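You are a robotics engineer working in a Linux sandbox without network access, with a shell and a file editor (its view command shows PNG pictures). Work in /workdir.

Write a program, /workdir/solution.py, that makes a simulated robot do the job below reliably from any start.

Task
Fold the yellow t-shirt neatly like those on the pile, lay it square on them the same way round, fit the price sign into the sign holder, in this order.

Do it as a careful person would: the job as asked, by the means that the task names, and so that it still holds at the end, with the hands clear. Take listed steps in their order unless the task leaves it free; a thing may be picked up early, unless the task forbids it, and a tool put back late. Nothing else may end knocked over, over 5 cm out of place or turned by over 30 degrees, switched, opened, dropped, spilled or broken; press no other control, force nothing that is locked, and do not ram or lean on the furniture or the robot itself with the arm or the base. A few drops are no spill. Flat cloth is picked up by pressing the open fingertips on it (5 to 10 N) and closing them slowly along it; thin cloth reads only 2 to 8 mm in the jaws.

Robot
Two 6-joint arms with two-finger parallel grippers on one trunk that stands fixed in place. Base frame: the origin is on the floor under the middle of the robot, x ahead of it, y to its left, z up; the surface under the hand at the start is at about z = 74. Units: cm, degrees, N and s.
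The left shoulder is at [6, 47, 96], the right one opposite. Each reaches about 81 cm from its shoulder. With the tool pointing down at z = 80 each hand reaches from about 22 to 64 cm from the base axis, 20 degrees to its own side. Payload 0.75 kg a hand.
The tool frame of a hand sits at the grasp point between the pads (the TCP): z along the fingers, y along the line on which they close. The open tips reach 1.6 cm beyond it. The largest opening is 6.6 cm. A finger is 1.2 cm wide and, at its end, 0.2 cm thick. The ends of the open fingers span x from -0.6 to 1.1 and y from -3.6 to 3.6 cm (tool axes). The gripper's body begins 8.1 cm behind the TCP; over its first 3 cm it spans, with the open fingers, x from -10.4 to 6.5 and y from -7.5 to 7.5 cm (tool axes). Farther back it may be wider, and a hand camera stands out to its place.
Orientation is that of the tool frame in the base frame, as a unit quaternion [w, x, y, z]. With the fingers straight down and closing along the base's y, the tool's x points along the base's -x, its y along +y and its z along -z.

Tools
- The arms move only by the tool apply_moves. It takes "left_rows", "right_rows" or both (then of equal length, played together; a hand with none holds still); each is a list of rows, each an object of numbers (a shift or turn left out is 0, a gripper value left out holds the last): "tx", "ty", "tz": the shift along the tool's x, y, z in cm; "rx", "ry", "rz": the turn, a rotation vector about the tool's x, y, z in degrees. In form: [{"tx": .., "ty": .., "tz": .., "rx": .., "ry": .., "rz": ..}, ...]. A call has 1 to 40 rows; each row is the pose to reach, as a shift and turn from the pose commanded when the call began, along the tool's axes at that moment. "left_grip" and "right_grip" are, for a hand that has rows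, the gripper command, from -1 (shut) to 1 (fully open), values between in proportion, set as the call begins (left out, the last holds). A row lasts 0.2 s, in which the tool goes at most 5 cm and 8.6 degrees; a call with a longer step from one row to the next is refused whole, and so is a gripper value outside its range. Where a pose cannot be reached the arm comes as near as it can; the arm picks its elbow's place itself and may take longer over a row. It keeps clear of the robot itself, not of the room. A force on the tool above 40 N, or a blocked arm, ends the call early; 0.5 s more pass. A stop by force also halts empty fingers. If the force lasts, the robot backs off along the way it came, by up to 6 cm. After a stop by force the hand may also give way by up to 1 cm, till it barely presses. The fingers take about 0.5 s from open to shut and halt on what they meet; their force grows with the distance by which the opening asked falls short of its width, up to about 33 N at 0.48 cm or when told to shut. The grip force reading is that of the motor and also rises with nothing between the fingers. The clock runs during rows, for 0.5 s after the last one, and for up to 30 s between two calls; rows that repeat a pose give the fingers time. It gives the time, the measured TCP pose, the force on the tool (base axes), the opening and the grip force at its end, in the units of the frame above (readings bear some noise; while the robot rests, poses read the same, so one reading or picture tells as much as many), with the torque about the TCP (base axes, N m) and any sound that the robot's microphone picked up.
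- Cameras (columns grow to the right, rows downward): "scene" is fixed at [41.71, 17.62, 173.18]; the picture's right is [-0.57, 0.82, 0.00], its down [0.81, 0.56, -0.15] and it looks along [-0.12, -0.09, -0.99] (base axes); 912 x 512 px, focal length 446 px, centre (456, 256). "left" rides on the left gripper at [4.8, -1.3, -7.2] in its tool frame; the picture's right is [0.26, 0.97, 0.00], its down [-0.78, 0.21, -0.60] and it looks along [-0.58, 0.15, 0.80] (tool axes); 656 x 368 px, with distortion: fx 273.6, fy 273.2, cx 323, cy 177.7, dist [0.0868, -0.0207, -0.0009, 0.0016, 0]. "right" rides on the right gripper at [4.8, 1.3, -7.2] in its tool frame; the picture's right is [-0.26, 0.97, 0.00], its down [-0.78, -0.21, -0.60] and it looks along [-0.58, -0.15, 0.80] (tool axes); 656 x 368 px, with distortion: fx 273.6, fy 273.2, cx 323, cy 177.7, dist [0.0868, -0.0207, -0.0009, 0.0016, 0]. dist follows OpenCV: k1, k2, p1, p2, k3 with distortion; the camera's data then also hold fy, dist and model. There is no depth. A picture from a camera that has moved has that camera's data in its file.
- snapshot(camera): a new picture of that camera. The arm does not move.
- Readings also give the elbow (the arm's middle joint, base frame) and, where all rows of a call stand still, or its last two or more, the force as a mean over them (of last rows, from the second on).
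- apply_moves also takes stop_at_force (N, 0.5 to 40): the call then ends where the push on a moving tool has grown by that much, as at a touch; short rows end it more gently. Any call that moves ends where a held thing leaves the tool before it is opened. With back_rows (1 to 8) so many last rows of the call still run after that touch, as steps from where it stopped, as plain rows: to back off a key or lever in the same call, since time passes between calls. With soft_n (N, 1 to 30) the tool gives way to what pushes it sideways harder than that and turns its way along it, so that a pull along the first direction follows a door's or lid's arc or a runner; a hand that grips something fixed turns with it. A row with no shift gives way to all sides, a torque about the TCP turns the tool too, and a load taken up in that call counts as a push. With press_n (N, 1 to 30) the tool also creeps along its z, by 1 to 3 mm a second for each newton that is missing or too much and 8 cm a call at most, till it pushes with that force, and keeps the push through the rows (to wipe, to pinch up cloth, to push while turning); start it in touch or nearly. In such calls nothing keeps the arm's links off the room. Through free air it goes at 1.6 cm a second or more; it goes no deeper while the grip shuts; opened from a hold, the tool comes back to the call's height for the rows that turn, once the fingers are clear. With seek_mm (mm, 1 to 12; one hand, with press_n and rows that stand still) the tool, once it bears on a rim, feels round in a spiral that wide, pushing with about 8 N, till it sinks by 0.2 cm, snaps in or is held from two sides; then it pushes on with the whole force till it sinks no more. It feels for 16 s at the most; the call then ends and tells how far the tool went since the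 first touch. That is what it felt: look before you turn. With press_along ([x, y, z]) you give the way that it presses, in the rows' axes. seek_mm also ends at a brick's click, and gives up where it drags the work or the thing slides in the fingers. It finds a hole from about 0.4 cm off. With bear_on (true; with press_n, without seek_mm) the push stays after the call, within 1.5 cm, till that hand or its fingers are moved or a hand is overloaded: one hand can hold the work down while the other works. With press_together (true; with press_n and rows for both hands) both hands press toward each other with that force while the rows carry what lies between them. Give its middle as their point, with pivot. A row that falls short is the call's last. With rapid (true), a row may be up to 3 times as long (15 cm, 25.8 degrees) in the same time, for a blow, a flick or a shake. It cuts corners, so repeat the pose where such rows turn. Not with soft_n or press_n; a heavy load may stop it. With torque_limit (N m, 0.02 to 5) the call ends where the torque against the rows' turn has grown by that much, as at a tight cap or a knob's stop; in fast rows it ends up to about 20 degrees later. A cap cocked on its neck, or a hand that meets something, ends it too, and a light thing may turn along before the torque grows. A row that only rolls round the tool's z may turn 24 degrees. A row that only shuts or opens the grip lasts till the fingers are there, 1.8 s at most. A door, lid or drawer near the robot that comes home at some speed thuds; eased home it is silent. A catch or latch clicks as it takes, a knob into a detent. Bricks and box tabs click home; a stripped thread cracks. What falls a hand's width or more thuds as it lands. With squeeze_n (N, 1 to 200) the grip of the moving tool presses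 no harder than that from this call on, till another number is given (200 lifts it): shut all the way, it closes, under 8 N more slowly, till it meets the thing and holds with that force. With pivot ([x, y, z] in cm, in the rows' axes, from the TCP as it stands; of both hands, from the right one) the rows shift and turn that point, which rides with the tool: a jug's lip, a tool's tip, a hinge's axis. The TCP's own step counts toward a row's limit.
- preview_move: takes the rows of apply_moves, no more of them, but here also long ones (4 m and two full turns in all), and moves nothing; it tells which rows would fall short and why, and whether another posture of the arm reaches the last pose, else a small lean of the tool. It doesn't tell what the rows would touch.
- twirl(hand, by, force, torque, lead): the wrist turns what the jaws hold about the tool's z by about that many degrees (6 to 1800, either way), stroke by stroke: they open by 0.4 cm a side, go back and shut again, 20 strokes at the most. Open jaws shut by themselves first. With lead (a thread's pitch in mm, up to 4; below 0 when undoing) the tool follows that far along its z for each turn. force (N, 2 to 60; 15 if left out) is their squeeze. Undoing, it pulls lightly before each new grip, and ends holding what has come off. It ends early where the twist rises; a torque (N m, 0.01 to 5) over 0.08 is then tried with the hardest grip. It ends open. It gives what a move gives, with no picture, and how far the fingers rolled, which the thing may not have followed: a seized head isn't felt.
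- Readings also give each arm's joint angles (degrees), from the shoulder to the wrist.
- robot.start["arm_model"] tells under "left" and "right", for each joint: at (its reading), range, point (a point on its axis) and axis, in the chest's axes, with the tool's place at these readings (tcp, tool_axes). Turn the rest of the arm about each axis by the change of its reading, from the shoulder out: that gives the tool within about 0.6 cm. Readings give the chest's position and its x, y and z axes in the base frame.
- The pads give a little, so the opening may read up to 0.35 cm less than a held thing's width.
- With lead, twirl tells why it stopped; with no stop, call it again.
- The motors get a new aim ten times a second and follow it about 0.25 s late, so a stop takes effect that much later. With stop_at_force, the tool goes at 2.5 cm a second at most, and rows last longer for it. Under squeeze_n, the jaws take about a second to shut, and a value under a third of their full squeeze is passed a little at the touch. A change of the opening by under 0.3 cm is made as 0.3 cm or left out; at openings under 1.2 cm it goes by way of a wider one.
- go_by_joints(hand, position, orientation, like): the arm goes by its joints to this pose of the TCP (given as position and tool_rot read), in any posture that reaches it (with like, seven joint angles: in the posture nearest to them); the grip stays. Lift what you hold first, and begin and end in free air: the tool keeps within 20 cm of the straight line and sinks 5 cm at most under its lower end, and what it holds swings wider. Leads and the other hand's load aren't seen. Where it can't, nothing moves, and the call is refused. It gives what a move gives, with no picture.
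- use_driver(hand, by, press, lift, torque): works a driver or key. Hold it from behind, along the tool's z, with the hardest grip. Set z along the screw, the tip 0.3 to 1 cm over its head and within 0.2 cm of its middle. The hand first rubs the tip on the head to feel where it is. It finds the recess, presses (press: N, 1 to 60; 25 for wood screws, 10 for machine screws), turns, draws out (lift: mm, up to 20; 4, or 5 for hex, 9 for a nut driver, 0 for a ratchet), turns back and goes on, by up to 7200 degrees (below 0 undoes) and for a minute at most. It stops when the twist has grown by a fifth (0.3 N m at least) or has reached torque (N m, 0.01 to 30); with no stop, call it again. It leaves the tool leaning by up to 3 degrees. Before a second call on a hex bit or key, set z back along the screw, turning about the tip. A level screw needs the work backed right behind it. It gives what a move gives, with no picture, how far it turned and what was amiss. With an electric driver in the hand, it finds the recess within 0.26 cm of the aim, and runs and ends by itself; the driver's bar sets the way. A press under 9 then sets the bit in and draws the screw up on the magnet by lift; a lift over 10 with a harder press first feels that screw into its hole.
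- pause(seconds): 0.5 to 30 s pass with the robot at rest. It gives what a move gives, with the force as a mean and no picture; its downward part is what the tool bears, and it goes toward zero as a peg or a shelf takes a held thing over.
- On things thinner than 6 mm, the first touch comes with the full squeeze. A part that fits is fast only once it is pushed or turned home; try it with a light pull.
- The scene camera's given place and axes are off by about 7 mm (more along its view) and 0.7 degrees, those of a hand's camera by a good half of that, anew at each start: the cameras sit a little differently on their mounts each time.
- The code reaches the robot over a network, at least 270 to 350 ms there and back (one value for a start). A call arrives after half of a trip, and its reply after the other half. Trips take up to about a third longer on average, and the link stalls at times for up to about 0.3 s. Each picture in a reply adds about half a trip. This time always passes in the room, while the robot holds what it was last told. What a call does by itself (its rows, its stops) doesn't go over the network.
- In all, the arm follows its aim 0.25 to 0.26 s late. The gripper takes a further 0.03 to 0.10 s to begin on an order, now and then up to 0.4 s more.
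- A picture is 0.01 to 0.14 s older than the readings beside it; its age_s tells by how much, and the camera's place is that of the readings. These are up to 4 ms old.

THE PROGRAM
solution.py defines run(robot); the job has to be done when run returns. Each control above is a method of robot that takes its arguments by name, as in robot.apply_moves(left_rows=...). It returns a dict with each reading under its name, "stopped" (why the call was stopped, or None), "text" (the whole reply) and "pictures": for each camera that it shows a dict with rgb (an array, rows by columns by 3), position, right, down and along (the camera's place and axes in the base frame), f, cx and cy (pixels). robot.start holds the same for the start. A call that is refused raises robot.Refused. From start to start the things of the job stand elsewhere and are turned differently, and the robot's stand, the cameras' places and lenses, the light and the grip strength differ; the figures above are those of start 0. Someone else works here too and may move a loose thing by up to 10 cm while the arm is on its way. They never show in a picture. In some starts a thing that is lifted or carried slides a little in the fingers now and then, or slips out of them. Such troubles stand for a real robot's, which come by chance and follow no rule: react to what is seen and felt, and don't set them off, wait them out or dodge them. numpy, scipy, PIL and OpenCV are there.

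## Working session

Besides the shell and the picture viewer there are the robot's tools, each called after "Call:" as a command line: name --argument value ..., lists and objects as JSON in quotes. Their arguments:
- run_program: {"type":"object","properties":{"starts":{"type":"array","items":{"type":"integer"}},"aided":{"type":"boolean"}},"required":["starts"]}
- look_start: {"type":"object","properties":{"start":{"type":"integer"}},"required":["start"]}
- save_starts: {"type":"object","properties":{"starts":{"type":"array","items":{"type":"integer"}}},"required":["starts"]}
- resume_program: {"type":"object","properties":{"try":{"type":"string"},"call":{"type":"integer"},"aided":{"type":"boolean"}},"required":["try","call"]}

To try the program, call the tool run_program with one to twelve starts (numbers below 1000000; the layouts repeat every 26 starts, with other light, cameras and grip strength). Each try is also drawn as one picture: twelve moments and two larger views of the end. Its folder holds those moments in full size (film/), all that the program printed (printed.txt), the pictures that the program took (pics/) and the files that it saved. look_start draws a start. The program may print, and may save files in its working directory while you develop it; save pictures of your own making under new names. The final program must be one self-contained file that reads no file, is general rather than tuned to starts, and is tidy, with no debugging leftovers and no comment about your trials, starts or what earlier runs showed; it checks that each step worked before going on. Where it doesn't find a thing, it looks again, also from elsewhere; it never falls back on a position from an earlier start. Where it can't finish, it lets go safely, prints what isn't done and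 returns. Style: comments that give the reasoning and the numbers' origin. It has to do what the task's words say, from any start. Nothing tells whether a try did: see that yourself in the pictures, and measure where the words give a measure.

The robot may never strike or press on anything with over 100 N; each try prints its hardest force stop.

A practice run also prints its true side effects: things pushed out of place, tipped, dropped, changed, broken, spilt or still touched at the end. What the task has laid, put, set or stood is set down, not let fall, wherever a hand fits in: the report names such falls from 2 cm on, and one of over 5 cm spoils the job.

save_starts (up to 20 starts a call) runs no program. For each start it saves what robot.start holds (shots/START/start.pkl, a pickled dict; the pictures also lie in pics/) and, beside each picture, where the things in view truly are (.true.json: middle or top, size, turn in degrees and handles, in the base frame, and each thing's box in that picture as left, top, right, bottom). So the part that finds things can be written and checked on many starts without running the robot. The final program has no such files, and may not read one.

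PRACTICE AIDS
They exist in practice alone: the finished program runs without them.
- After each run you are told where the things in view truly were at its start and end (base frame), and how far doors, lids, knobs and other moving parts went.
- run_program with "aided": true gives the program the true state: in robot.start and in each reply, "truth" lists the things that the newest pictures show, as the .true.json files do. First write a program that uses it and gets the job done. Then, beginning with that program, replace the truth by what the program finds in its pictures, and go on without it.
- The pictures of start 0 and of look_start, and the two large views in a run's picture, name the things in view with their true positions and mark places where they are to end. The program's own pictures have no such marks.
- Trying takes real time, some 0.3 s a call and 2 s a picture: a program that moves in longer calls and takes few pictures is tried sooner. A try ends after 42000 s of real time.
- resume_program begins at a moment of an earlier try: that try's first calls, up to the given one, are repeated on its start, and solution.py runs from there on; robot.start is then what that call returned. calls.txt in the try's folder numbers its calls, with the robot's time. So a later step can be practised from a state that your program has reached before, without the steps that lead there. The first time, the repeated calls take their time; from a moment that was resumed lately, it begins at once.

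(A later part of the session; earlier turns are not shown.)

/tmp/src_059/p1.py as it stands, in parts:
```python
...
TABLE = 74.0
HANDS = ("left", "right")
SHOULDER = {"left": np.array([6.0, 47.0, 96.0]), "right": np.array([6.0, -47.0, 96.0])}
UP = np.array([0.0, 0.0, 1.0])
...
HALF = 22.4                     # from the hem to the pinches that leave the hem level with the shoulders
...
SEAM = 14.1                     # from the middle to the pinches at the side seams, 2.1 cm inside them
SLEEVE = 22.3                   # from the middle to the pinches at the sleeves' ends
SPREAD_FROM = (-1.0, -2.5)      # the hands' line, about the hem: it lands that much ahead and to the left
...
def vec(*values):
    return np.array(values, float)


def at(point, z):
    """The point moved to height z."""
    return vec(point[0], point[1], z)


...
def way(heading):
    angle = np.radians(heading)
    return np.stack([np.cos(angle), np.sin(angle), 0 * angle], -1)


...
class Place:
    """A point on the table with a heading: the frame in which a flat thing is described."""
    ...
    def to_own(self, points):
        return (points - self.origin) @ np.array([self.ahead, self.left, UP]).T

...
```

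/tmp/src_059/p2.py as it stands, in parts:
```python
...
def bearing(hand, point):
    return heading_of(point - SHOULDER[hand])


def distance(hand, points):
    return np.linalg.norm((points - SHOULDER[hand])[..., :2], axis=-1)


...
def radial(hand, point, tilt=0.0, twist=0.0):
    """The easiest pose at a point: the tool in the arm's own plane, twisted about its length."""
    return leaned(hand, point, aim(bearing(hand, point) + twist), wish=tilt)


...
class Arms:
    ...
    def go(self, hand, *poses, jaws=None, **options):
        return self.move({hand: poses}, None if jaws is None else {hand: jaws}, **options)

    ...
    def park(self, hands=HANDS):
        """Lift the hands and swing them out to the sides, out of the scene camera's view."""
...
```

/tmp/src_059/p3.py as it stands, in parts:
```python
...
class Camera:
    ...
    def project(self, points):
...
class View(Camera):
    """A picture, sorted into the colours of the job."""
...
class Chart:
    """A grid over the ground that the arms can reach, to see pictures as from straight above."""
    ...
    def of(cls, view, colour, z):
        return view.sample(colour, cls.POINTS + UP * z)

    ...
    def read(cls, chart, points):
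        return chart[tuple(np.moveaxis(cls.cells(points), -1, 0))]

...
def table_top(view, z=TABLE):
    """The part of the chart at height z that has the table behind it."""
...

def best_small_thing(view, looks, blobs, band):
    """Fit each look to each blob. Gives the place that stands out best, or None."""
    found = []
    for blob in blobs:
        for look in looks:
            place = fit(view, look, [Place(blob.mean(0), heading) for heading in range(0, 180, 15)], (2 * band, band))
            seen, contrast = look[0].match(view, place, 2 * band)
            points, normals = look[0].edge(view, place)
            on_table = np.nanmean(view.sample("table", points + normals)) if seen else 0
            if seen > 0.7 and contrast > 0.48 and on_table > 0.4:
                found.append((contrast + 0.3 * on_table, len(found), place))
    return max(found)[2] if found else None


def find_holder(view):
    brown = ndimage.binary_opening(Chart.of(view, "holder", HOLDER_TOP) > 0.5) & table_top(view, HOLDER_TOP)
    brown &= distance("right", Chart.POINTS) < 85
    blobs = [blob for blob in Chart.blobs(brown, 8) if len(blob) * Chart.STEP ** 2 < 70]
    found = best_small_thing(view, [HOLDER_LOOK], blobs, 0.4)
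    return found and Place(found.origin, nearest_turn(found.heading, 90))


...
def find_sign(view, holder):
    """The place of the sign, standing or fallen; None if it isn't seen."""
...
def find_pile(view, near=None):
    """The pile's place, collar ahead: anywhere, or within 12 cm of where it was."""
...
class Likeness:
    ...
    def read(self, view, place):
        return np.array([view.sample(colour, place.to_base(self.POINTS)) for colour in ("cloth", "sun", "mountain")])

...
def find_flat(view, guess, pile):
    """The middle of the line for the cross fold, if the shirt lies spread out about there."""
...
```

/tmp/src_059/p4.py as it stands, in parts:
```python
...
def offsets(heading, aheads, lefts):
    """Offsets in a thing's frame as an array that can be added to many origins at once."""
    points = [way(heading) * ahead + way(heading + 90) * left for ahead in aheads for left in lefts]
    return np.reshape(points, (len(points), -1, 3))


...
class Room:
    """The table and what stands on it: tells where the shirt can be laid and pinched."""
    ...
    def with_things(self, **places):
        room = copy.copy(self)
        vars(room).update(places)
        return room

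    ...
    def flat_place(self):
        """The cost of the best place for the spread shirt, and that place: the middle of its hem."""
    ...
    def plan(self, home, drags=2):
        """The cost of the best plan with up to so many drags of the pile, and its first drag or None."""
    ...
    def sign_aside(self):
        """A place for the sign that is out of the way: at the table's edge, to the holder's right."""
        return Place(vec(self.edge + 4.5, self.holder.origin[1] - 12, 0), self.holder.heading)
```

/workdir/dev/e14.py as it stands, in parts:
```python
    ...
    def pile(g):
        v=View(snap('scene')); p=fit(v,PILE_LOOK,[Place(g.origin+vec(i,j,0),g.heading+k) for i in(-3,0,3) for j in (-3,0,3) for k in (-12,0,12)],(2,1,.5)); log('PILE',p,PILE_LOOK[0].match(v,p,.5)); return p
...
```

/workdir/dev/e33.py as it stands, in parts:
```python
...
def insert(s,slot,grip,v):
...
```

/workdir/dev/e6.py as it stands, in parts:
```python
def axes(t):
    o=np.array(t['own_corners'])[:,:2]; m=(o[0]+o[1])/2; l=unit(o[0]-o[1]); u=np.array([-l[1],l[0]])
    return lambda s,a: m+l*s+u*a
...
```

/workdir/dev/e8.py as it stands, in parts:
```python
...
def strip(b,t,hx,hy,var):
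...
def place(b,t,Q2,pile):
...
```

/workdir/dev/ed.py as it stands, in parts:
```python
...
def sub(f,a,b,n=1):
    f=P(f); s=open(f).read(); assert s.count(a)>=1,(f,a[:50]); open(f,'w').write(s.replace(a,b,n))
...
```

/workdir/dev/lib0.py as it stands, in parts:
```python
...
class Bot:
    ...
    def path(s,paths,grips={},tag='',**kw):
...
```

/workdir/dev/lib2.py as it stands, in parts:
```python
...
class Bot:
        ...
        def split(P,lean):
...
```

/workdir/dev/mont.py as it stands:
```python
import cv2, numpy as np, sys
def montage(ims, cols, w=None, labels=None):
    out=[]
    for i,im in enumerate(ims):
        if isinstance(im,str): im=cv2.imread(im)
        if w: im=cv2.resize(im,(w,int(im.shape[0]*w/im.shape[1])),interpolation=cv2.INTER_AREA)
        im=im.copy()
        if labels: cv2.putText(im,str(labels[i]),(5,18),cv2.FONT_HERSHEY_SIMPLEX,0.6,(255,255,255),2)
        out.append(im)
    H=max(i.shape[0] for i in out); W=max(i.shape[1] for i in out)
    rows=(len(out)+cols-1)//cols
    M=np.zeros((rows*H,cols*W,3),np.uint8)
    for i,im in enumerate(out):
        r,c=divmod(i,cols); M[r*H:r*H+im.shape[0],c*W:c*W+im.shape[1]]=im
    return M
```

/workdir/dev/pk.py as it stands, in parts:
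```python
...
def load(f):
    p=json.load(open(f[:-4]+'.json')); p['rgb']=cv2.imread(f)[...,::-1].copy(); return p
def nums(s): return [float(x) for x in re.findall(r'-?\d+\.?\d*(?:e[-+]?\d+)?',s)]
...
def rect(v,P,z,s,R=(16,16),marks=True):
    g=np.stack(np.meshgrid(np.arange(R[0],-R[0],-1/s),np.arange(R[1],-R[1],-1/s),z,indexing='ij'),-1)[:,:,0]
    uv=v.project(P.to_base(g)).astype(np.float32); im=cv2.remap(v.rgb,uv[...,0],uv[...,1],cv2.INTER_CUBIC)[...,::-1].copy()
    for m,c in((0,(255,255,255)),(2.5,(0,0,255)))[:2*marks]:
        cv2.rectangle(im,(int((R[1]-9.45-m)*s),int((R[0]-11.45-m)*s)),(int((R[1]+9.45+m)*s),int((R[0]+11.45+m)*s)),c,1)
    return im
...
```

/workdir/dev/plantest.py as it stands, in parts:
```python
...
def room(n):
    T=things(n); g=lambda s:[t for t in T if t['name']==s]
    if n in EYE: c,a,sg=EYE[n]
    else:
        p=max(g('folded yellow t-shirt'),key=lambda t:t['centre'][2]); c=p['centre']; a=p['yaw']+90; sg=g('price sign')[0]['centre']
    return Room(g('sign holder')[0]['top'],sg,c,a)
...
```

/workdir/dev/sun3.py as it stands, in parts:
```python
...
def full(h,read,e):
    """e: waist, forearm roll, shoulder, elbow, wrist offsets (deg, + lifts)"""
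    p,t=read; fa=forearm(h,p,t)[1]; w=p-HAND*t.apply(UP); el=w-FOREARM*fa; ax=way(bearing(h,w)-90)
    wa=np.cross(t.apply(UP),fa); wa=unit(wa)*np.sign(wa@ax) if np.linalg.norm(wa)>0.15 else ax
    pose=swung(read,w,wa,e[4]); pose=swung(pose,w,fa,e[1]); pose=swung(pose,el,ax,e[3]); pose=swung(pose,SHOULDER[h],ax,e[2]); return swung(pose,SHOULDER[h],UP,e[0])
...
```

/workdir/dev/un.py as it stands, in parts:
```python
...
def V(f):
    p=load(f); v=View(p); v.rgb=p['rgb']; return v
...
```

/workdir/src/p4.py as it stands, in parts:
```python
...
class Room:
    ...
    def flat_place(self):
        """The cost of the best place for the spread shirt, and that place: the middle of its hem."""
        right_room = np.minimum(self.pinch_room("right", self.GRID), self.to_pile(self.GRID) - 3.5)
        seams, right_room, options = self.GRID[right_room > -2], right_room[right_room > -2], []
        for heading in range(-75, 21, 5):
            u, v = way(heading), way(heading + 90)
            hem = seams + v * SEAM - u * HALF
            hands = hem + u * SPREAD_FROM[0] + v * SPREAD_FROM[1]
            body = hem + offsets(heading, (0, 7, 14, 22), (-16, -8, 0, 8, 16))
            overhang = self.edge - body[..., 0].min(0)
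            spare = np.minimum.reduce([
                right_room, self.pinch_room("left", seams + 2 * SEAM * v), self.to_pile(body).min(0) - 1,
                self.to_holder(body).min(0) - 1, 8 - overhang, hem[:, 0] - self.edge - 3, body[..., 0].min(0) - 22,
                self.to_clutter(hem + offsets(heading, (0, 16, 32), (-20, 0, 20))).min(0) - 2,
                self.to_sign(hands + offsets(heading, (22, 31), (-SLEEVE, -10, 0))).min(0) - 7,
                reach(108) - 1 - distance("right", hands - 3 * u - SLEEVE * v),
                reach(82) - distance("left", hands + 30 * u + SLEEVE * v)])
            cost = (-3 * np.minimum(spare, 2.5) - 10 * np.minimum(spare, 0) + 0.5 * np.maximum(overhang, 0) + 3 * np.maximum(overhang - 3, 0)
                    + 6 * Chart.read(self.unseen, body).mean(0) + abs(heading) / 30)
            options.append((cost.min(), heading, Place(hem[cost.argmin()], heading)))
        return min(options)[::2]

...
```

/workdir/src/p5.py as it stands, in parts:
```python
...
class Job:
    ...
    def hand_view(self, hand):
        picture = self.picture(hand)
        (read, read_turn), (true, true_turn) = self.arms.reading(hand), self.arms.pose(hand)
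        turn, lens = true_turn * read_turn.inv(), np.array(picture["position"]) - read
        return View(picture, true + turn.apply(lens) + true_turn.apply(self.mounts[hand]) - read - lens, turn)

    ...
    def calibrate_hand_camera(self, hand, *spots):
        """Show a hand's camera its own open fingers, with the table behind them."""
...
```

```bash
cd /workdir && cat > /tmp/a392.py <<'E'
import sys; sys.path.insert(0,'/workdir/dev')
from un import *
d='/workdir/runs/061_start392/pics/'
v=V(d+'022_scene.png'); h=find_holder(v); s=find_sign(v,h); p=find_pile(v); room=Room(v,h,s,p)
print('holder',h.origin,'edge',room.edge)
v=V(d+'084_scene.png'); room.pile=find_pile(v); print('pile',room.pile.origin,room.pile.heading)
c,hem=room.flat_place(); print('flat',c,hem.origin,hem.heading)
g=Place(hem(HALF),hem.heading)
l=find_flat(V(d+'113_scene.png'),g,room.pile); print('line',l.origin,l.heading,g.to_own(l.origin), 'left seam',l(0,SEAM))
l2=find_flat(V(d+'130_scene.png'),Place(l(0,-5),l.heading),room.pile); print('line2',l2.origin,l2.heading,g.to_own(l2.origin),'left seam',l2(0,SEAM))
L=[]
O=Place(vec(58,20,0),0)
def px(p): q=O.to_own(p); return (int((42-q[1])*6),int((34-q[0])*6))
for f in [d+'113_scene.png',d+'130_scene.png','/workdir/runs/060_start366/pics/112_scene.png',d+'031_left.png']:
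    im=np.ascontiguousarray(rect(V(f),O,74.5,6,(34,42)))
    for P,col in ((g,(255,255,255)),(l,(0,0,255)),(l2,(255,0,0))):
        cv2.polylines(im,[np.array([px(P(a,b)) for a,b in ((0,16),(-HALF,16),(-HALF,-16),(0,-16))])],True,col,1)
    m=Place(hem(*SPREAD_FROM),hem.heading)
    for sd in (1,-1): cv2.circle(im,px(m(29.5,sd*SLEEVE)),5,(255,255,255),2)
    L.append(im)
cv2.imwrite('/workdir/view/a.jpg',montage(L,2,None,['113','130','366','left']))
E
python3 /tmp/a392.py
```

```text
Traceback (most recent call last):
  File "/tmp/a392.py", line 4, in <module>
    v=V(d+'022_scene.png'); h=find_holder(v); s=find_sign(v,h); p=find_pile(v); room=Room(v,h,s,p)
                                                                                     ^^^^
NameError: name 'Room' is not defined
```

View /workdir/view/a.jpg

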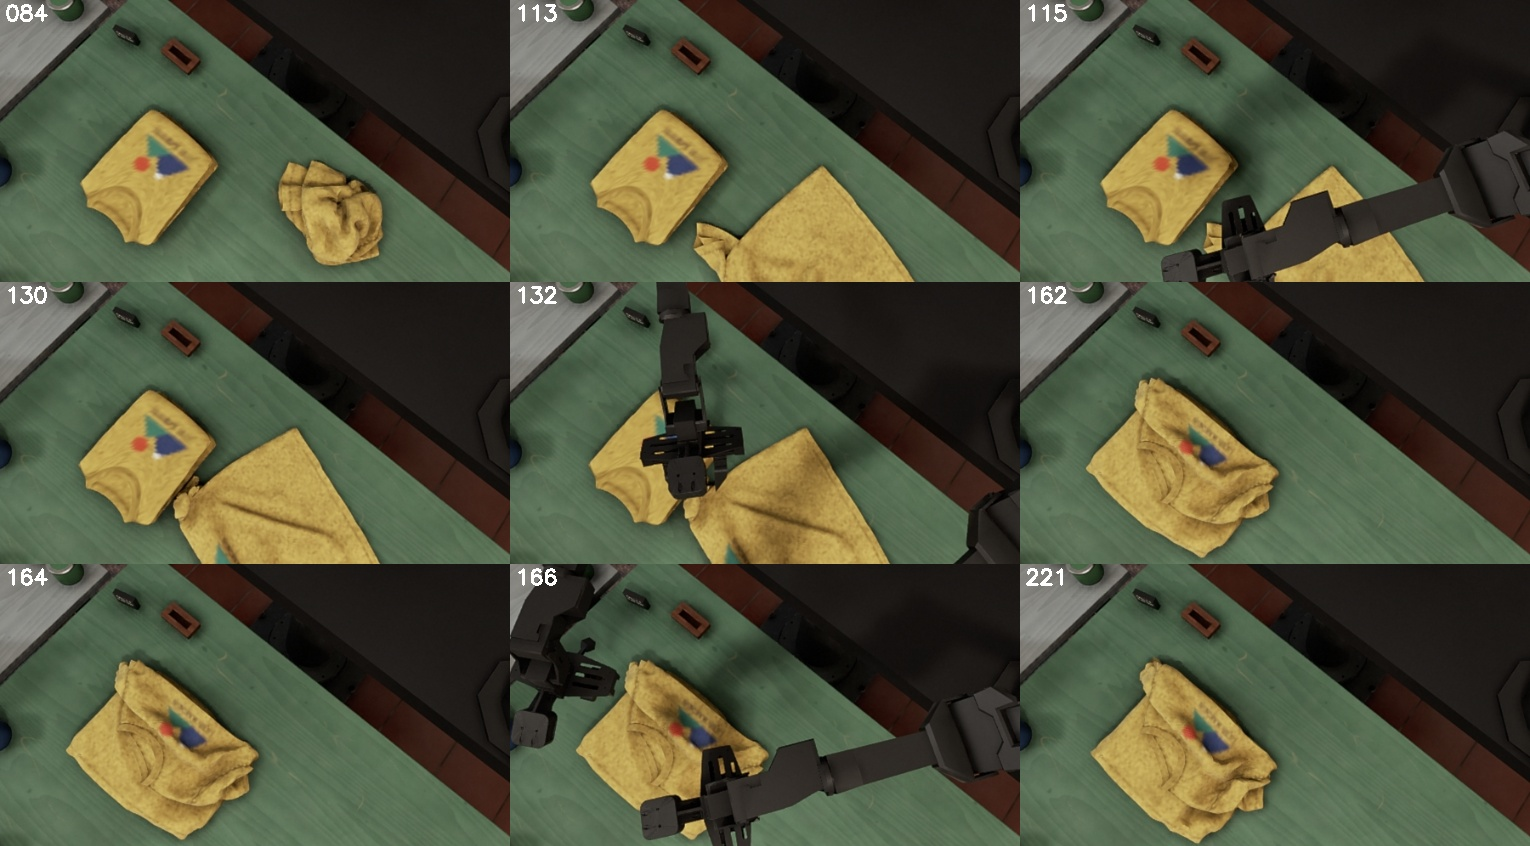

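```bash
cd /workdir && sed -i "s#^d='/workdir#exec(open('/workdir/src/p4.py').read())\nd='/workdir#" /tmp/a392.py && python3 /tmp/a392.py
```

```text
holder [ 34.90541867 -20.95554861   0.        ] edge 25.75
pile [57.56433162 -8.04454009  0.        ] 1.9007598488834607
flat -5.633333333333333 [31.77336932 28.91091716  0.        ] -20.0
line [59.64799716 26.4488269   0.        ] -11.200335345337553 [4.63566656 7.22007615 0.        ] left seam [62.38678246 40.28027856  0.        ]
line2 [59.86446955 17.51866888  0.        ] -19.350756993262863 [ 7.89337799 -1.09748952  0.        ] left seam [64.53650954 30.82212867  0.        ]
```

View /workdir/view/a.jpg

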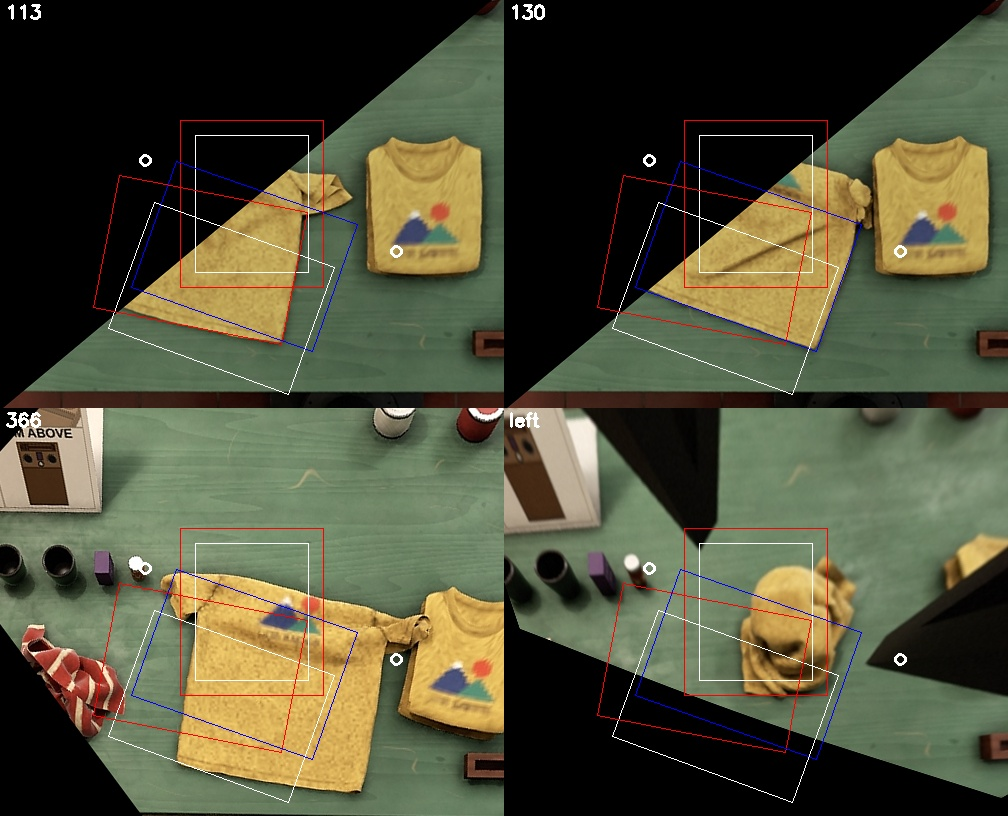

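```bash
cd /workdir && cat > /tmp/b392.py <<'E'
import sys; sys.path.insert(0,'/workdir/dev')
from un import *
exec(open('/workdir/src/p4.py').read())
for d,a,b,c in (('/workdir/runs/061_start392/pics/','022','084','113'),('/workdir/runs/060_start366/pics/','022','078','112')):
  h=find_holder(V(d+a+'_scene.png')); sh0=vec(33.5,-19,0)-h.origin
  for e in ((0,0,0),(0.5,0.5,0),(-0.5,0.5,0),(0,1,0),(0,-0.5,0)):
    sh=sh0+e
    W=lambda n:View(load(d+n+'_scene.png'),sh)
    v=W(a); h=find_holder(v); s=find_sign(v,h); p=find_pile(v); room=Room(v,h,s,p)
    room.pile=find_pile(W(b)); cc,hem=room.flat_place(); g=Place(hem(HALF),hem.heading)
    l=find_flat(W(c),g,room.pile)
    print(sh.round(1),p.origin.round(1),'edge',room.edge,'pile',room.pile.origin.round(1),round(room.pile.heading),'plan',round(cc,1),hem.origin.round(1),hem.heading,'landed',l and (g.to_own(l.origin).round(1),round(l.heading),distance('right',l(0,-SEAM)).round(1)))
E
python3 /tmp/b392.py; grep -h "FLAT\|LAND" runs/057_start314/log.txt runs/058_start340/log.txt runs/058_start341/log.txt| cut -c1-220; sed -n '/def over_seams/,/def spread_and/p' src/p5.py | grep DEV
```

```text
[-1.4  2.   0. ] [ 55.5 -19.4   0. ] edge 24.25 pile [56.2 -6.1  0. ] 2 plan -5.5 [30.  28.4  0. ] -15.0 landed (array([4.9, 7.3, 0. ]), -11, np.float64(79.0))
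[-0.9  2.5  0. ] [ 56.  -18.9   0. ] edge 24.75 pile [56.7 -5.6  0. ] 2 plan -5.2 [31.7 32.2  0. ] -25.0 landed (array([3.6, 8.4, 0. ]), -11, np.float64(79.7))
[-1.9  2.5  0. ] [ 55.  -18.9   0. ] edge 23.75 pile [55.7 -5.6  0. ] 2 plan -5.0 [29.8 30.9  0. ] -20.0 landed (array([4.6, 7.7, 0. ]), -11, np.float64(79.1))
[-1.4  3.   0. ] [ 55.5 -18.4   0. ] edge 24.25 pile [56.2 -5.1  0. ] 2 plan -5.1 [31.7 32.2  0. ] -25.0 landed (array([2.9, 8.7, 0. ]), -11, np.float64(79.8))
[-1.4  1.5  0. ] [ 55.5 -19.9   0. ] edge 24.25 pile [56.2 -6.6  0. ] 2 plan -5.6 [30.8 29.9  0. ] -20.0 landed (array([4.1, 7.5, 0. ]), -11, np.float64(78.6))
[1.3 0.3 0. ] [ 55.1 -19.7   0. ] edge 24.75 pile [ 50.3 -14.7   0. ] -12 plan -7.2 [30.4 19.8  0. ] -10.0 landed (array([ 1. , -1.5,  0. ]), -9, np.float64(65.3))
[1.8 0.8 0. ] [ 55.6 -19.2   0. ] edge 25.25 pile [ 50.8 -14.2   0. ] -12 plan -7.0 [31.  22.4  0. ] -15.0 landed (array([ 1.5, -1.6,  0. ]), -9, np.float64(66.0))
[0.8 0.8 0. ] [ 54.6 -19.2   0. ] edge 24.25 pile [ 49.8 -14.2   0. ] -12 plan -7.2 [30.4 19.8  0. ] -10.0 landed (array([ 0.4, -1.1,  0. ]), -9, np.float64(65.3))
[1.3 1.3 0. ] [ 55.1 -18.7   0. ] edge 24.75 pile [ 50.3 -13.7   0. ] -12 plan -7.0 [31.  22.4  0. ] -15.0 landed (array([ 0.9, -1.2,  0. ]), -9, np.float64(66.0))
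[ 1.3 -0.2  0. ] [ 55.1 -20.2   0. ] edge 24.75 pile [ 50.3 -15.2   0. ] -12 plan -7.2 [30.4 18.8  0. ] -10.0 landed (array([ 0.9, -1. ,  0. ]), -9, np.float64(64.9))
FLAT PLAN (39.6 26.9 h-70.0)
FLAT (47.2 5.8 h-70.0) (41.8 27.3 h-73.9) 0.74 0.9390669 1.0 [24.42  0.96 25.36  2.64]
FLAT PLAN (30.8 25.9 h-20.0)
FLAT (51.8 18.2 h-20.0) (29.8 27.4 h-23.5) 0.6 0.95473737 1.0 [26.    0.77 27.27  2.55]
FLAT PLAN (43.7 37.4 h-55.0)
FLAT (56.6 19.1 h-55.0) (44.7 38.0 h-59.2) 1.0 0.83820236 1.0 [25.67  0.72 26.9   2.54]
```

```bash
cd /workdir && sed -n '/^class Room/,/def with_things/p' src/p4.py; cat > /tmp/c392.py <<'E'
import sys; sys.path.insert(0,'/workdir/dev')
from un import *
fs=[]
for f in sorted(glob.glob('/workdir/runs/0[56][0-9]_start*/pics/*_left.json')):
    j=json.load(open(f))
    if j['position'][2]>112 and not f.endswith('000_left.json'): fs.append(f[:-5]+'.png')
print(len(fs))
st=sorted(glob.glob('/workdir/runs/06[01]_start*/pics/000_left.png'))
L=[];N=[]
for f in ['/workdir/runs/060_start366/pics/022_scene.png','/workdir/runs/059_start349/pics/022_scene.png','/workdir/runs/061_start392/pics/031_left.png']+fs[::max(1,len(fs)//9)][:9]:
    if not os.path.exists(f): f=f.replace('022','021')
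    view=V(f); table=table_top(view)
    cloth = ndimage.binary_dilation(ndimage.binary_fill_holes(Chart.of(view, "cloth", TABLE) > 0.5), iterations=8)
    c = table & ~cloth & (Chart.of(view, "table", TABLE) < 0.3)
    uv=view.project(Chart.POINTS+UP*TABLE).astype(np.float32); im=cv2.remap(view.rgb,uv[...,0],uv[...,1],cv2.INTER_LINEAR)[...,::-1].copy()
    for it,col in ((3,(0,255,255)),(5,(0,0,255))):
        m=ndimage.binary_opening(c,iterations=it); im[m&~ndimage.binary_erosion(m)]=col
    L.append(np.ascontiguousarray(im[::-1,:160:-1])); N.append(f.split('/')[3][4:]+f[-13:-4])
cv2.imwrite('/workdir/view/a.jpg',montage(L,4,None,N))
E
python3 /tmp/c392.py
```

```text
class Room:
    """The table and what stands on it: tells where the shirt can be laid and pinched."""
    GRID = np.stack(np.meshgrid(np.arange(20.0, 72), np.arange(-25.0, 52), 0.0, indexing="ij"), -1).reshape(-1, 3)

    def __init__(self, view, holder, sign, pile):
        self.holder, self.sign, self.pile = holder, sign, pile
        table = table_top(view)
        self.edge = Chart.POINTS[table][:, 0].min()
        self.unseen = ~view.sees(Chart.POINTS + UP * TABLE)
        self.off_table = ~table & ~self.unseen
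        cloth = ndimage.binary_dilation(ndimage.binary_fill_holes(Chart.of(view, "cloth", TABLE) > 0.5), iterations=8)
        clutter = table & ~cloth & (Chart.of(view, "table", TABLE) < 0.3) & (self.to_pile(Chart.POINTS) > 2)
        clutter &= (self.to_holder(Chart.POINTS) > 3) & (self.to_sign(Chart.POINTS) > 4)
        clutter = ndimage.binary_opening(clutter, iterations=5)
        self.gaps = ndimage.distance_transform_edt(~clutter) * Chart.STEP if clutter.any() else np.full(table.shape, 99.0)

    def with_things(self, **places):
45
```

View /workdir/view/a.jpg

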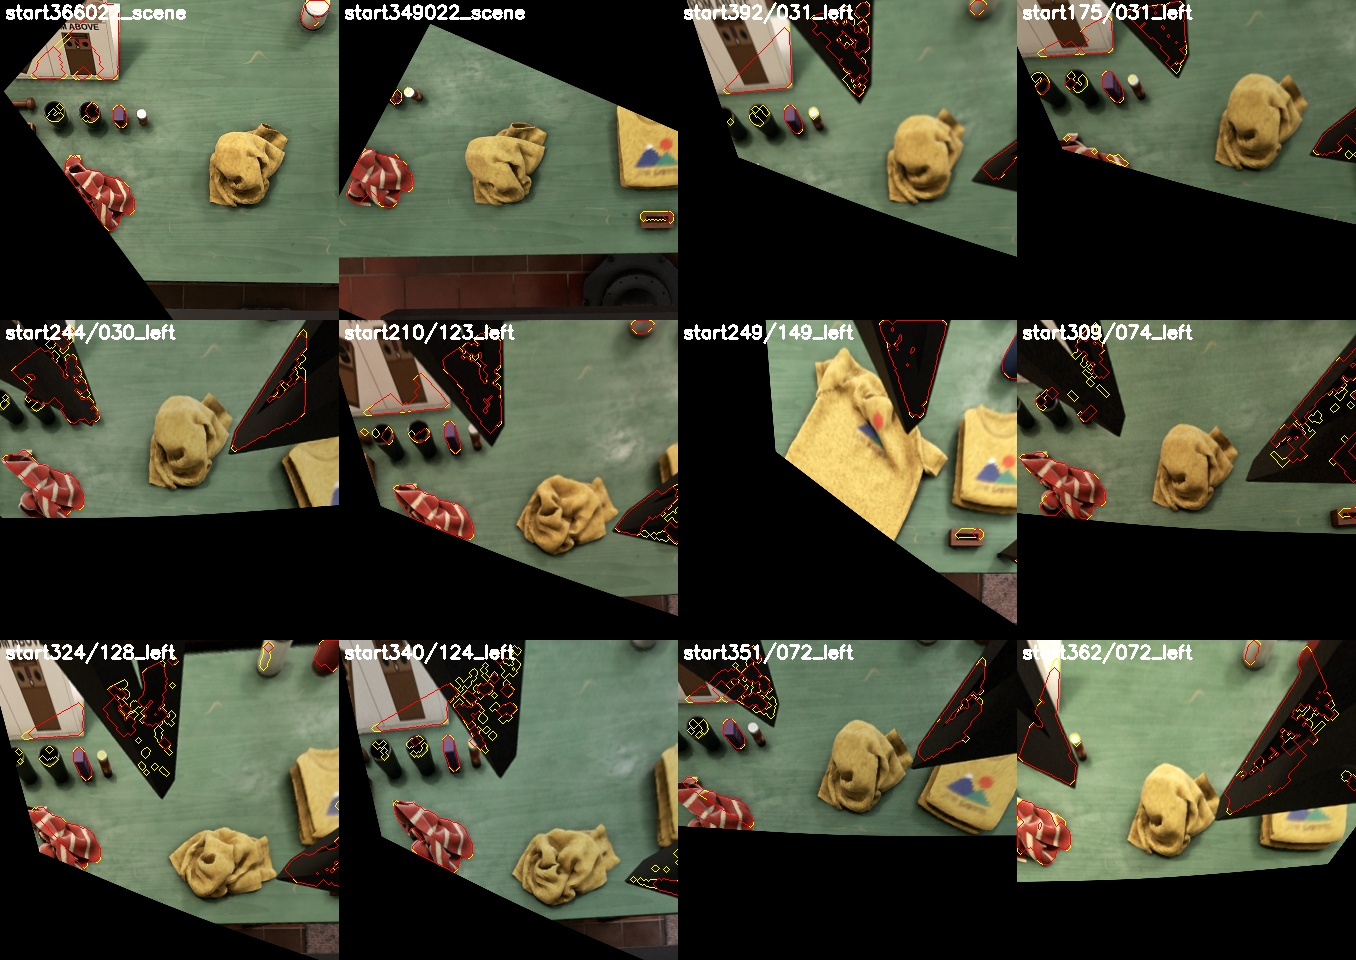

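```bash
cd /workdir && python3 - <<'E'
import sys; sys.path.insert(0,'/workdir/dev')
from pk import *
for f in sorted(glob.glob('/workdir/runs/0[3-5][0-9]_start*/log.txt')):
    out=[];far=False
    for l in open(f):
        if l.startswith('FLAT ('):
            q=nums(l); g=Place(vec(*q[:2],0),q[2]); h=Place(vec(*q[3:5],0),q[5]); L=Place(h(HALF),h.heading)
            d=distance('right',L(0,-SEAM)); far|=d>72.6 and q[7]>0.4
            out.append((g.to_own(L.origin)[:2].round(0).tolist(),round(d)))
    if far: print(f.split('/')[3],out,open(f.replace('log.txt','printed.txt')).read().strip()[-70:])
E
sed -n '/def cost(self/,/def plan/p' src/p4.py; ls dev | tr '\n' ' '
```

```text
031_start6 [([4.0, 7.0], 75), ([6.0, 6.0], 75)] 
032_start20 [([3.0, 7.0], 77), ([3.0, 5.0], 74)] the fingers get no hold of the cloth
034_start55 [([4.0, 7.0], 73), ([2.0, -0.0], 68)] the shirt does not lie neatly doubled
034_start60 [([4.0, 5.0], 73), ([1.0, 0.0], 70)] 
036_start54 [([1.0, 5.0], 74), ([1.0, 1.0], 70)] the pile; the shirt does not lie neatly folded and square on the pile.
053_start249 [([-2.0, 5.0], 75), ([-2.0, 5.0], 75)]  folding the t-shirt onto the pile; the shirt does not lie spread out.
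    def cost(self, home):
        """How hard the job is with the pile where it stands."""
        return self.lay_cost(self.pile.origin, self.pile.heading) + self.flat_place()[0] + self.doubled_cost() + self.return_cost(home)

    def plan(self, home, drags=2):
cal1.py cal2.py cal3.py cal4.py ce.py cf.py chain.py clr.py clr2.py clr3.py clr4.py clr5.py clr6.py colors.py cover.py cp.py cv.py cv2t.py d129.py dbl.py de.py dh.py dq.py dq2.py dset.py dv.py e1.py e10.py e11.py e12.py e13.py e14.py e15.py e16.py e17.py e18.py e19.py e2.py e20.py e21.py e22.py e23.py e24.py e25.py e26.py e27.py e28.py e29.py e3.py e30.py e31.py e32.py e33.py e34.py e35.py e36.py e37.py e38.py e4.py e5.py e6.py e7.py e8.py e9.py ed.py ex.py far.py fc.py fitclear.py fl.py fp.py fq.py fs.py geo.py gs.py hang.py hc.py heaps.py hf.py hh.py hl.py hl2.py hm.py hn.py hp.py hs.py hv.py hv10.py hv11.py hv12.py hv13.py hv2.py hv3.py hv4.py hv5.py hv6.py hv7.py hv8.py hv9.py hvl.py lay.py le.py le2.py lib0.py lib1.py lib2.py lint.py lk.py mock.py mont.py neat.py np.py nums.py ov.py pin.py pk.py plan.py plantest.py pm.py pt2.py pt3.py pt4.py pt5.py pt6.py pt7.py pt8.py raw.py reach.py rl.py rows.py rr.py s44.py s44b.py s45.py seq.py shift.py shift2.py shift3.py show.py si.py side.py sk.py sl.py sp.py sun0.py sun1.py sun2.py sun3.py sun4.py sun5.py sun6.py sz.py tag.py tops.py un.py v1.py v10.py v11.py v12.py v13.py v14.py v15.py v16.py v17.py v18.py v19.py v2.py v20.py v21.py v3.py v4.py v5.py v6.py v7.py v8.py v9.py wd.py wide.py xf.py xr.py 
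```

```bash
cd /workdir && python3 - <<'E'
import sys; sys.path.insert(0,'dev')
from ed import sub
sub('p4','''        self.gaps = ndimage.distance_transform_edt(~clutter) * Chart.STEP if clutter.any() else np.full(table.shape, 99.0)
''','''        self.gaps = np.full(table.shape, 99.0)
        self.add_clutter(clutter)

    def add_clutter(self, clutter):
        if clutter.any():
            self.gaps = np.minimum(self.gaps, ndimage.distance_transform_edt(~clutter) * Chart.STEP)
''')
sub('p4','offsets(heading, (0, 16, 32), (-20, 0, 20))','offsets(heading, (0, 16, 24, 32), (-20, 0, 20))')
sub('p3','''def best_small_thing(''','''def clutter_ahead(view, place):
    """The part of the chart that small things cover, about a place that the left hand looks at."""
    light, own = Chart.of(view, "light", TABLE), place.to_own(Chart.POINTS)
    cloth = ndimage.binary_opening((Chart.of(view, "cloth", TABLE) > 0.5) & (light > -0.5), iterations=4)
    odd = ndimage.binary_closing((Chart.of(view, "table", TABLE) < 0.3) | (light < -0.9), iterations=2)
    # The fingers leave a strip free, from 8 cm to the right to 20 cm to the left. The heap's shadow is 3 cm wide.
    odd &= (np.abs(own[..., 0]) < 12) & (np.abs(own[..., 1] - 6) < 11) & ~ndimage.binary_dilation(cloth, iterations=16)
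    return ndimage.binary_opening(odd & table_top(view), iterations=3)


def best_small_thing(''')
E
cat > /tmp/d392.py <<'E'
import sys; sys.path.insert(0,'/workdir/dev')
from un import *
fs=[]
for f in sorted(glob.glob('/workdir/runs/0[456][0-9]_start*/pics/*_left.json')):
    j=json.load(open(f))
    if j['position'][2]>112 and not f.endswith('000_left.json'): fs.append(f[:-5]+'.png')
by={}
for f in fs: by.setdefault(f.split('/')[3][4:],f)
fs=list(by.values()); print(len(fs))
exec(open('/workdir/src/p3.py').read().replace('(np.abs(own[..., 0]) < 12) & (np.abs(own[..., 1] - 6) < 11) & ',''))
L=[];N=[]
for f in fs[-24:]:
    view=V(f); a=view.axes[2]
    P=Place(view.position,bearing('left',view.position+1.3*way(bearing('left',view.position)+90))); P=Place(P(26,1.3),P.heading)
    m=clutter_ahead(view,P); own=P.to_own(Chart.POINTS); s=(np.abs(own[..., 0]) < 12) & (np.abs(own[..., 1] - 6) < 11)
    uv=view.project(Chart.POINTS+UP*TABLE).astype(np.float32); im=cv2.remap(view.rgb,uv[...,0],uv[...,1],cv2.INTER_LINEAR)[...,::-1].copy()
    im[m&~ndimage.binary_erosion(m)]=(0,255,255); im[s&~ndimage.binary_erosion(s)]=(255,255,255)
    L.append(np.ascontiguousarray(im[:80:-1,:200:-1])); N.append(f.split('/')[3][9:])
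cv2.imwrite('/workdir/view/a.jpg',montage(L,5,None,N))
E
python3 /tmp/d392.py
```

```text
47
```

View /workdir/view/a.jpg

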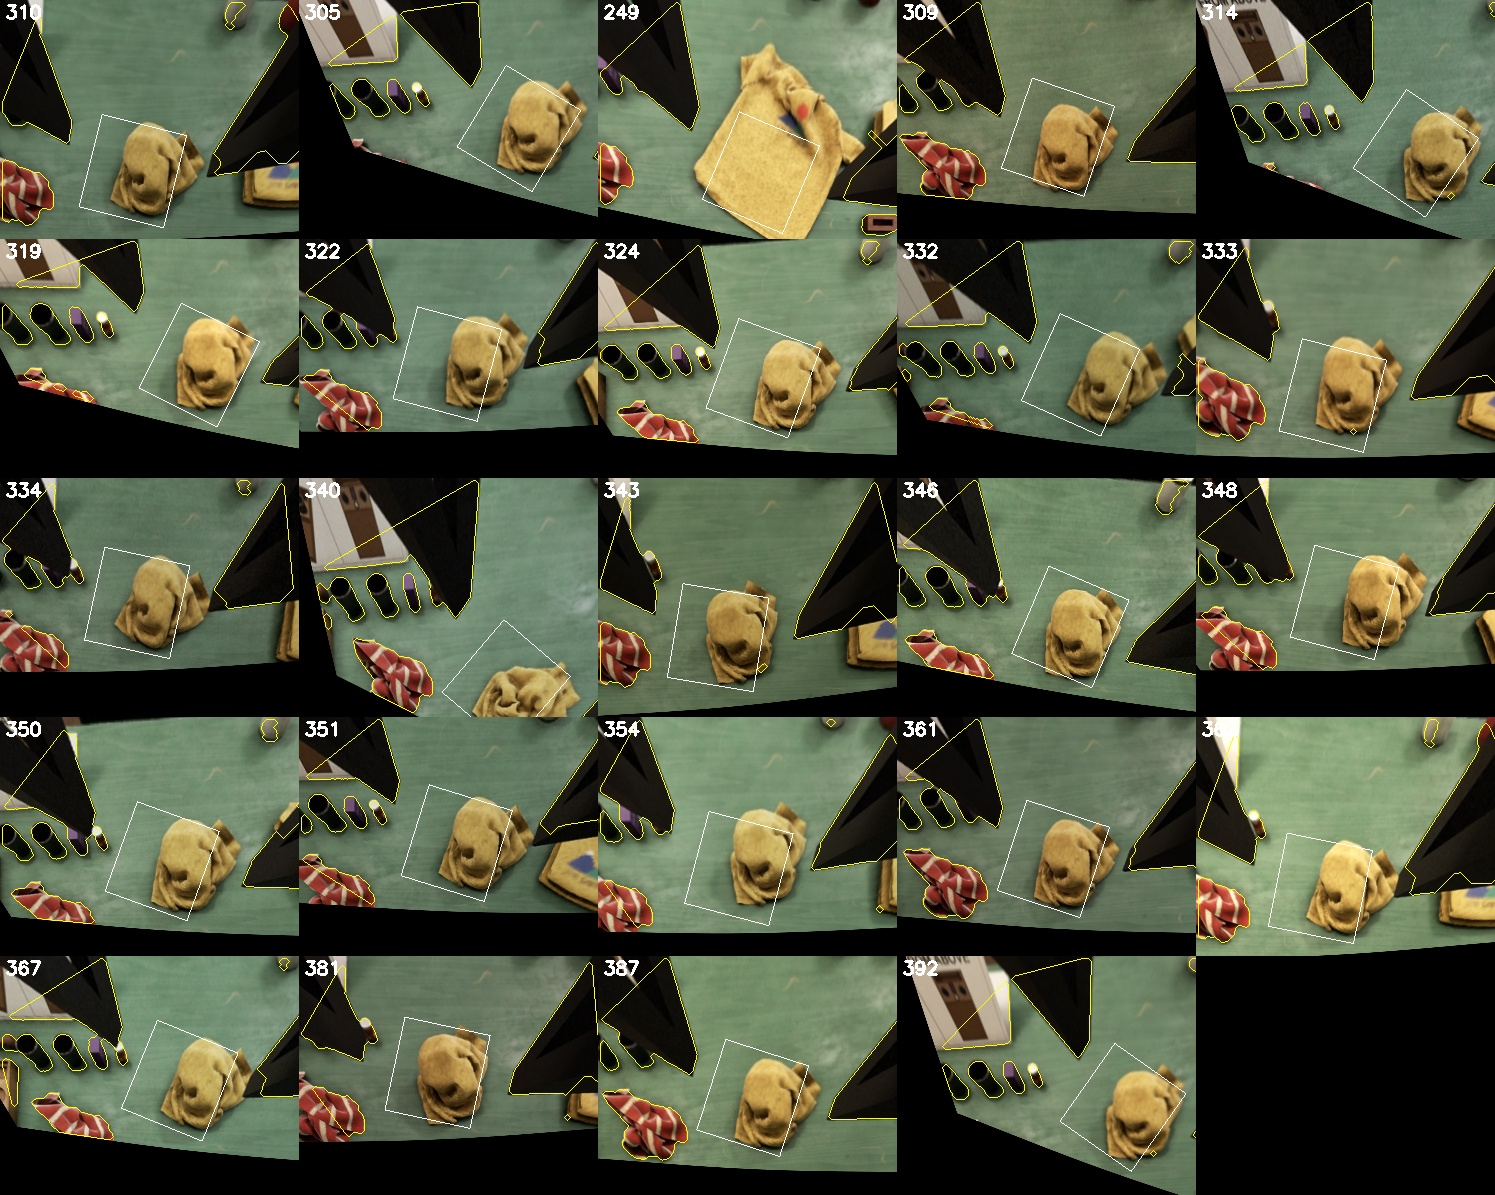

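```bash
cd /workdir && python3 - <<'E'
import sys; sys.path.insert(0,'dev')
from ed import sub
sub('p3','''    cloth = ndimage.binary_opening((Chart.of(view, "cloth", TABLE) > 0.5) & (light > -0.5), iterations=4)
''','''    cloth = ndimage.binary_opening(ndimage.binary_fill_holes(Chart.of(view, "cloth", TABLE) > 0.5), iterations=6)
''')
sub('p5','''        self.calibrate_hand_camera("right", holder(-8, -3)''','''        # The left sleeve comes down ahead of the left arm, where the scene camera often doesn't see.
        spot = SHOULDER["left"] + 61 * way(-7)
        self.room.add_clutter(clutter_ahead(self.view_of(spot), Place(spot, -7)))
        self.calibrate_hand_camera("right", holder(-8, -3)''')
sub('p5','''    def views(self, *spots):
''','''    def view_of(self, spot):
        """The nearer hand's view of a spot. Its camera sees past the fingers best some 20 cm ahead."""
        hand = min(HANDS, key=lambda hand: distance(hand, spot))
        out = way(bearing(hand, spot)) * max(distance(hand, spot) - 20, 24)
        self.arms.go(hand, radial(hand, at(SHOULDER[hand] + out, 112), 10), jaws=6.6, hold=2)
        view = self.hand_view(hand)
        self.arms.park()
        return view

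    def views(self, *spots):
''')
sub('p5','''        for spot in spots:
            hand = min(HANDS, key=lambda hand: distance(hand, spot))
            # The camera sees past the fingers best some 20 cm ahead of a hand held this high.
            out = way(bearing(hand, spot)) * max(distance(hand, spot) - 20, 24)
            self.arms.go(hand, radial(hand, at(SHOULDER[hand] + out, 112), 10), jaws=6.6, hold=2)
            view = self.hand_view(hand)
            self.arms.park()
            yield view
''','''        yield from map(self.view_of, spots)
''')
E
cat > /tmp/e392.py <<'E'
import sys,os; os.environ['OMP_NUM_THREADS']='1'; sys.path.insert(0,'/workdir/dev')
from un import *
exec(open('/workdir/src/p4.py').read())
from multiprocessing import Pool
def one(d):
    fs=sorted(glob.glob(d+'/pics/*_scene.png')); f=fs[9]
    h=find_holder(V(f)); t=vec(3.5+5*round((h.origin[0]-3.5)/5),1+5*round((h.origin[1]-1)/5),0)
    if t[1]>-5: return ''
    v=View(load(f),t-h.origin); h=find_holder(v); s=find_sign(v,h); p=find_pile(v)
    out=d[-3:]+' L%2d hy %d'%(int(d[-3:])%26,t[1])
    tin=t+vec(31.5,59,0)
    for add in (0,1):
        room=Room(v,h,s,p)
        o=Chart.POINTS-t; own=Place(SHOULDER['left']+61*way(-7),-7).to_own(Chart.POINTS)
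        if add: room.add_clutter((abs(o[...,0]-33)<3.3)&(o[...,1]>57.5)&(np.abs(own[..., 0]) < 12) & (np.abs(own[..., 1] - 6) < 11))
        c,st=room.plan(p)
        c2,st2=room.with_things(sign=room.sign_aside()).plan(p)
        if c2<c-4: room.sign=room.sign_aside(); c,st=c2,st2
        if st: room.pile=st.pile
        fc,hem=room.flat_place()
        out+=' | cost %.1f pile %s %d flat %.1f %s %d tin %.1f'%(c,room.pile.origin[:2].round(0),room.pile.heading,fc,hem.origin[:2].round(0),hem.heading,min(np.linalg.norm(hem(a,20)-tin) for a in (20,24,28,32)))
    return out
if __name__=='__main__':
    print(os.cpu_count())
    with Pool(min(8,os.cpu_count())) as P:
        for o in P.map(one,sorted(glob.glob('/workdir/runs/059_start*')+glob.glob('/workdir/runs/06[01]_start*')),1):
            if o: print(o)
E
time python3 /tmp/e392.py; cat >> /tmp/d392.py <<'E'
exec(open('/workdir/src/p3.py').read())
r=[]
for f in fs:
    view=V(f); P=Place(view.position,bearing('left',view.position+1.3*way(bearing('left',view.position)+90))); P=Place(P(26,1.3),P.heading)
    r.append(int(clutter_ahead(view,P).sum()))
print(r)
E
python3 /tmp/d392.py
```

```text
2
345 L 7 hy -14 | cost 1.9 pile [ 55. -13.] -8 flat -6.2 [40. 29.] -40 tin 13.5 | cost 1.9 pile [ 55. -13.] -8 flat -6.2 [40. 29.] -40 tin 13.5
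346 L 8 hy -14 | cost 0.0 pile [ 49. -10.] 9 flat -6.4 [29. 24.] -15 tin 9.3 | cost 0.0 pile [ 49. -10.] 9 flat -6.4 [29. 24.] -15 tin 9.3
350 L12 hy -9 | cost 4.8 pile [57. -5.] 11 flat -6.9 [29. 28.] -15 tin 10.2 | cost 4.8 pile [57. -5.] 11 flat -6.9 [29. 28.] -15 tin 10.2
357 L19 hy -14 | cost 0.5 pile [54. -8.] 5 flat -5.8 [42. 33.] -50 tin 14.3 | cost 0.5 pile [54. -8.] 5 flat -5.8 [42. 33.] -50 tin 14.3
358 L20 hy -9 | cost 3.6 pile [59. -5.] 11 flat -6.8 [31. 29.] -20 tin 11.6 | cost 3.6 pile [59. -5.] 11 flat -6.8 [31. 29.] -20 tin 11.6
361 L23 hy -9 | cost 6.9 pile [58. -7.] 1 flat -1.7 [43. 34.] -45 tin 16.6 | cost 6.9 pile [58. -7.] 1 flat -1.7 [43. 34.] -45 tin 16.6
366 L 2 hy -19 | cost 2.5 pile [55. -8.] 1 flat -5.8 [41. 34.] -50 tin 9.4 | cost 2.6 pile [55. -8.] 1 flat -5.7 [41. 34.] -55 tin 11.1
367 L 3 hy -14 | cost 1.1 pile [54. -7.] 8 flat -5.8 [41. 33.] -50 tin 14.2 | cost 1.1 pile [54. -7.] 8 flat -5.8 [41. 33.] -50 tin 14.2
372 L 8 hy -14 | cost -0.4 pile [ 49. -11.] 8 flat -6.8 [31. 26.] -20 tin 9.8 | cost -0.4 pile [ 49. -11.] 8 flat -6.8 [31. 26.] -20 tin 9.8
383 L19 hy -14 | cost 0.5 pile [54. -8.] 6 flat -5.8 [42. 33.] -50 tin 14.3 | cost 0.5 pile [54. -8.] 6 flat -5.8 [42. 33.] -50 tin 14.3
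387 L23 hy -9 | cost 5.4 pile [58. -7.] 0 flat -2.8 [43. 34.] -45 tin 16.6 | cost 5.4 pile [58. -7.] 0 flat -2.8 [43. 34.] -45 tin 16.6
392 L 2 hy -19 | cost 5.7 pile [54. -9.] 3 flat -5.5 [32. 29.] -25 tin 4.2 | cost 6.3 pile [ 51. -14.] -12 flat -6.9 [30. 20.] -10 tin 6.1
47
[0, 0, 0, 106, 0, 0, 0, 0, 0, 0, 0, 0, 0, 0, 0, 0, 0, 0, 0, 0, 0, 0, 0, 0, 0, 0, 0, 0, 0, 0, 0, 0, 0, 0, 0, 0, 0, 0, 0, 0, 0, 0, 0, 0, 0, 0, 0]
real	0m55.416s
user	1m36.586s
sys	0m1.404s
```

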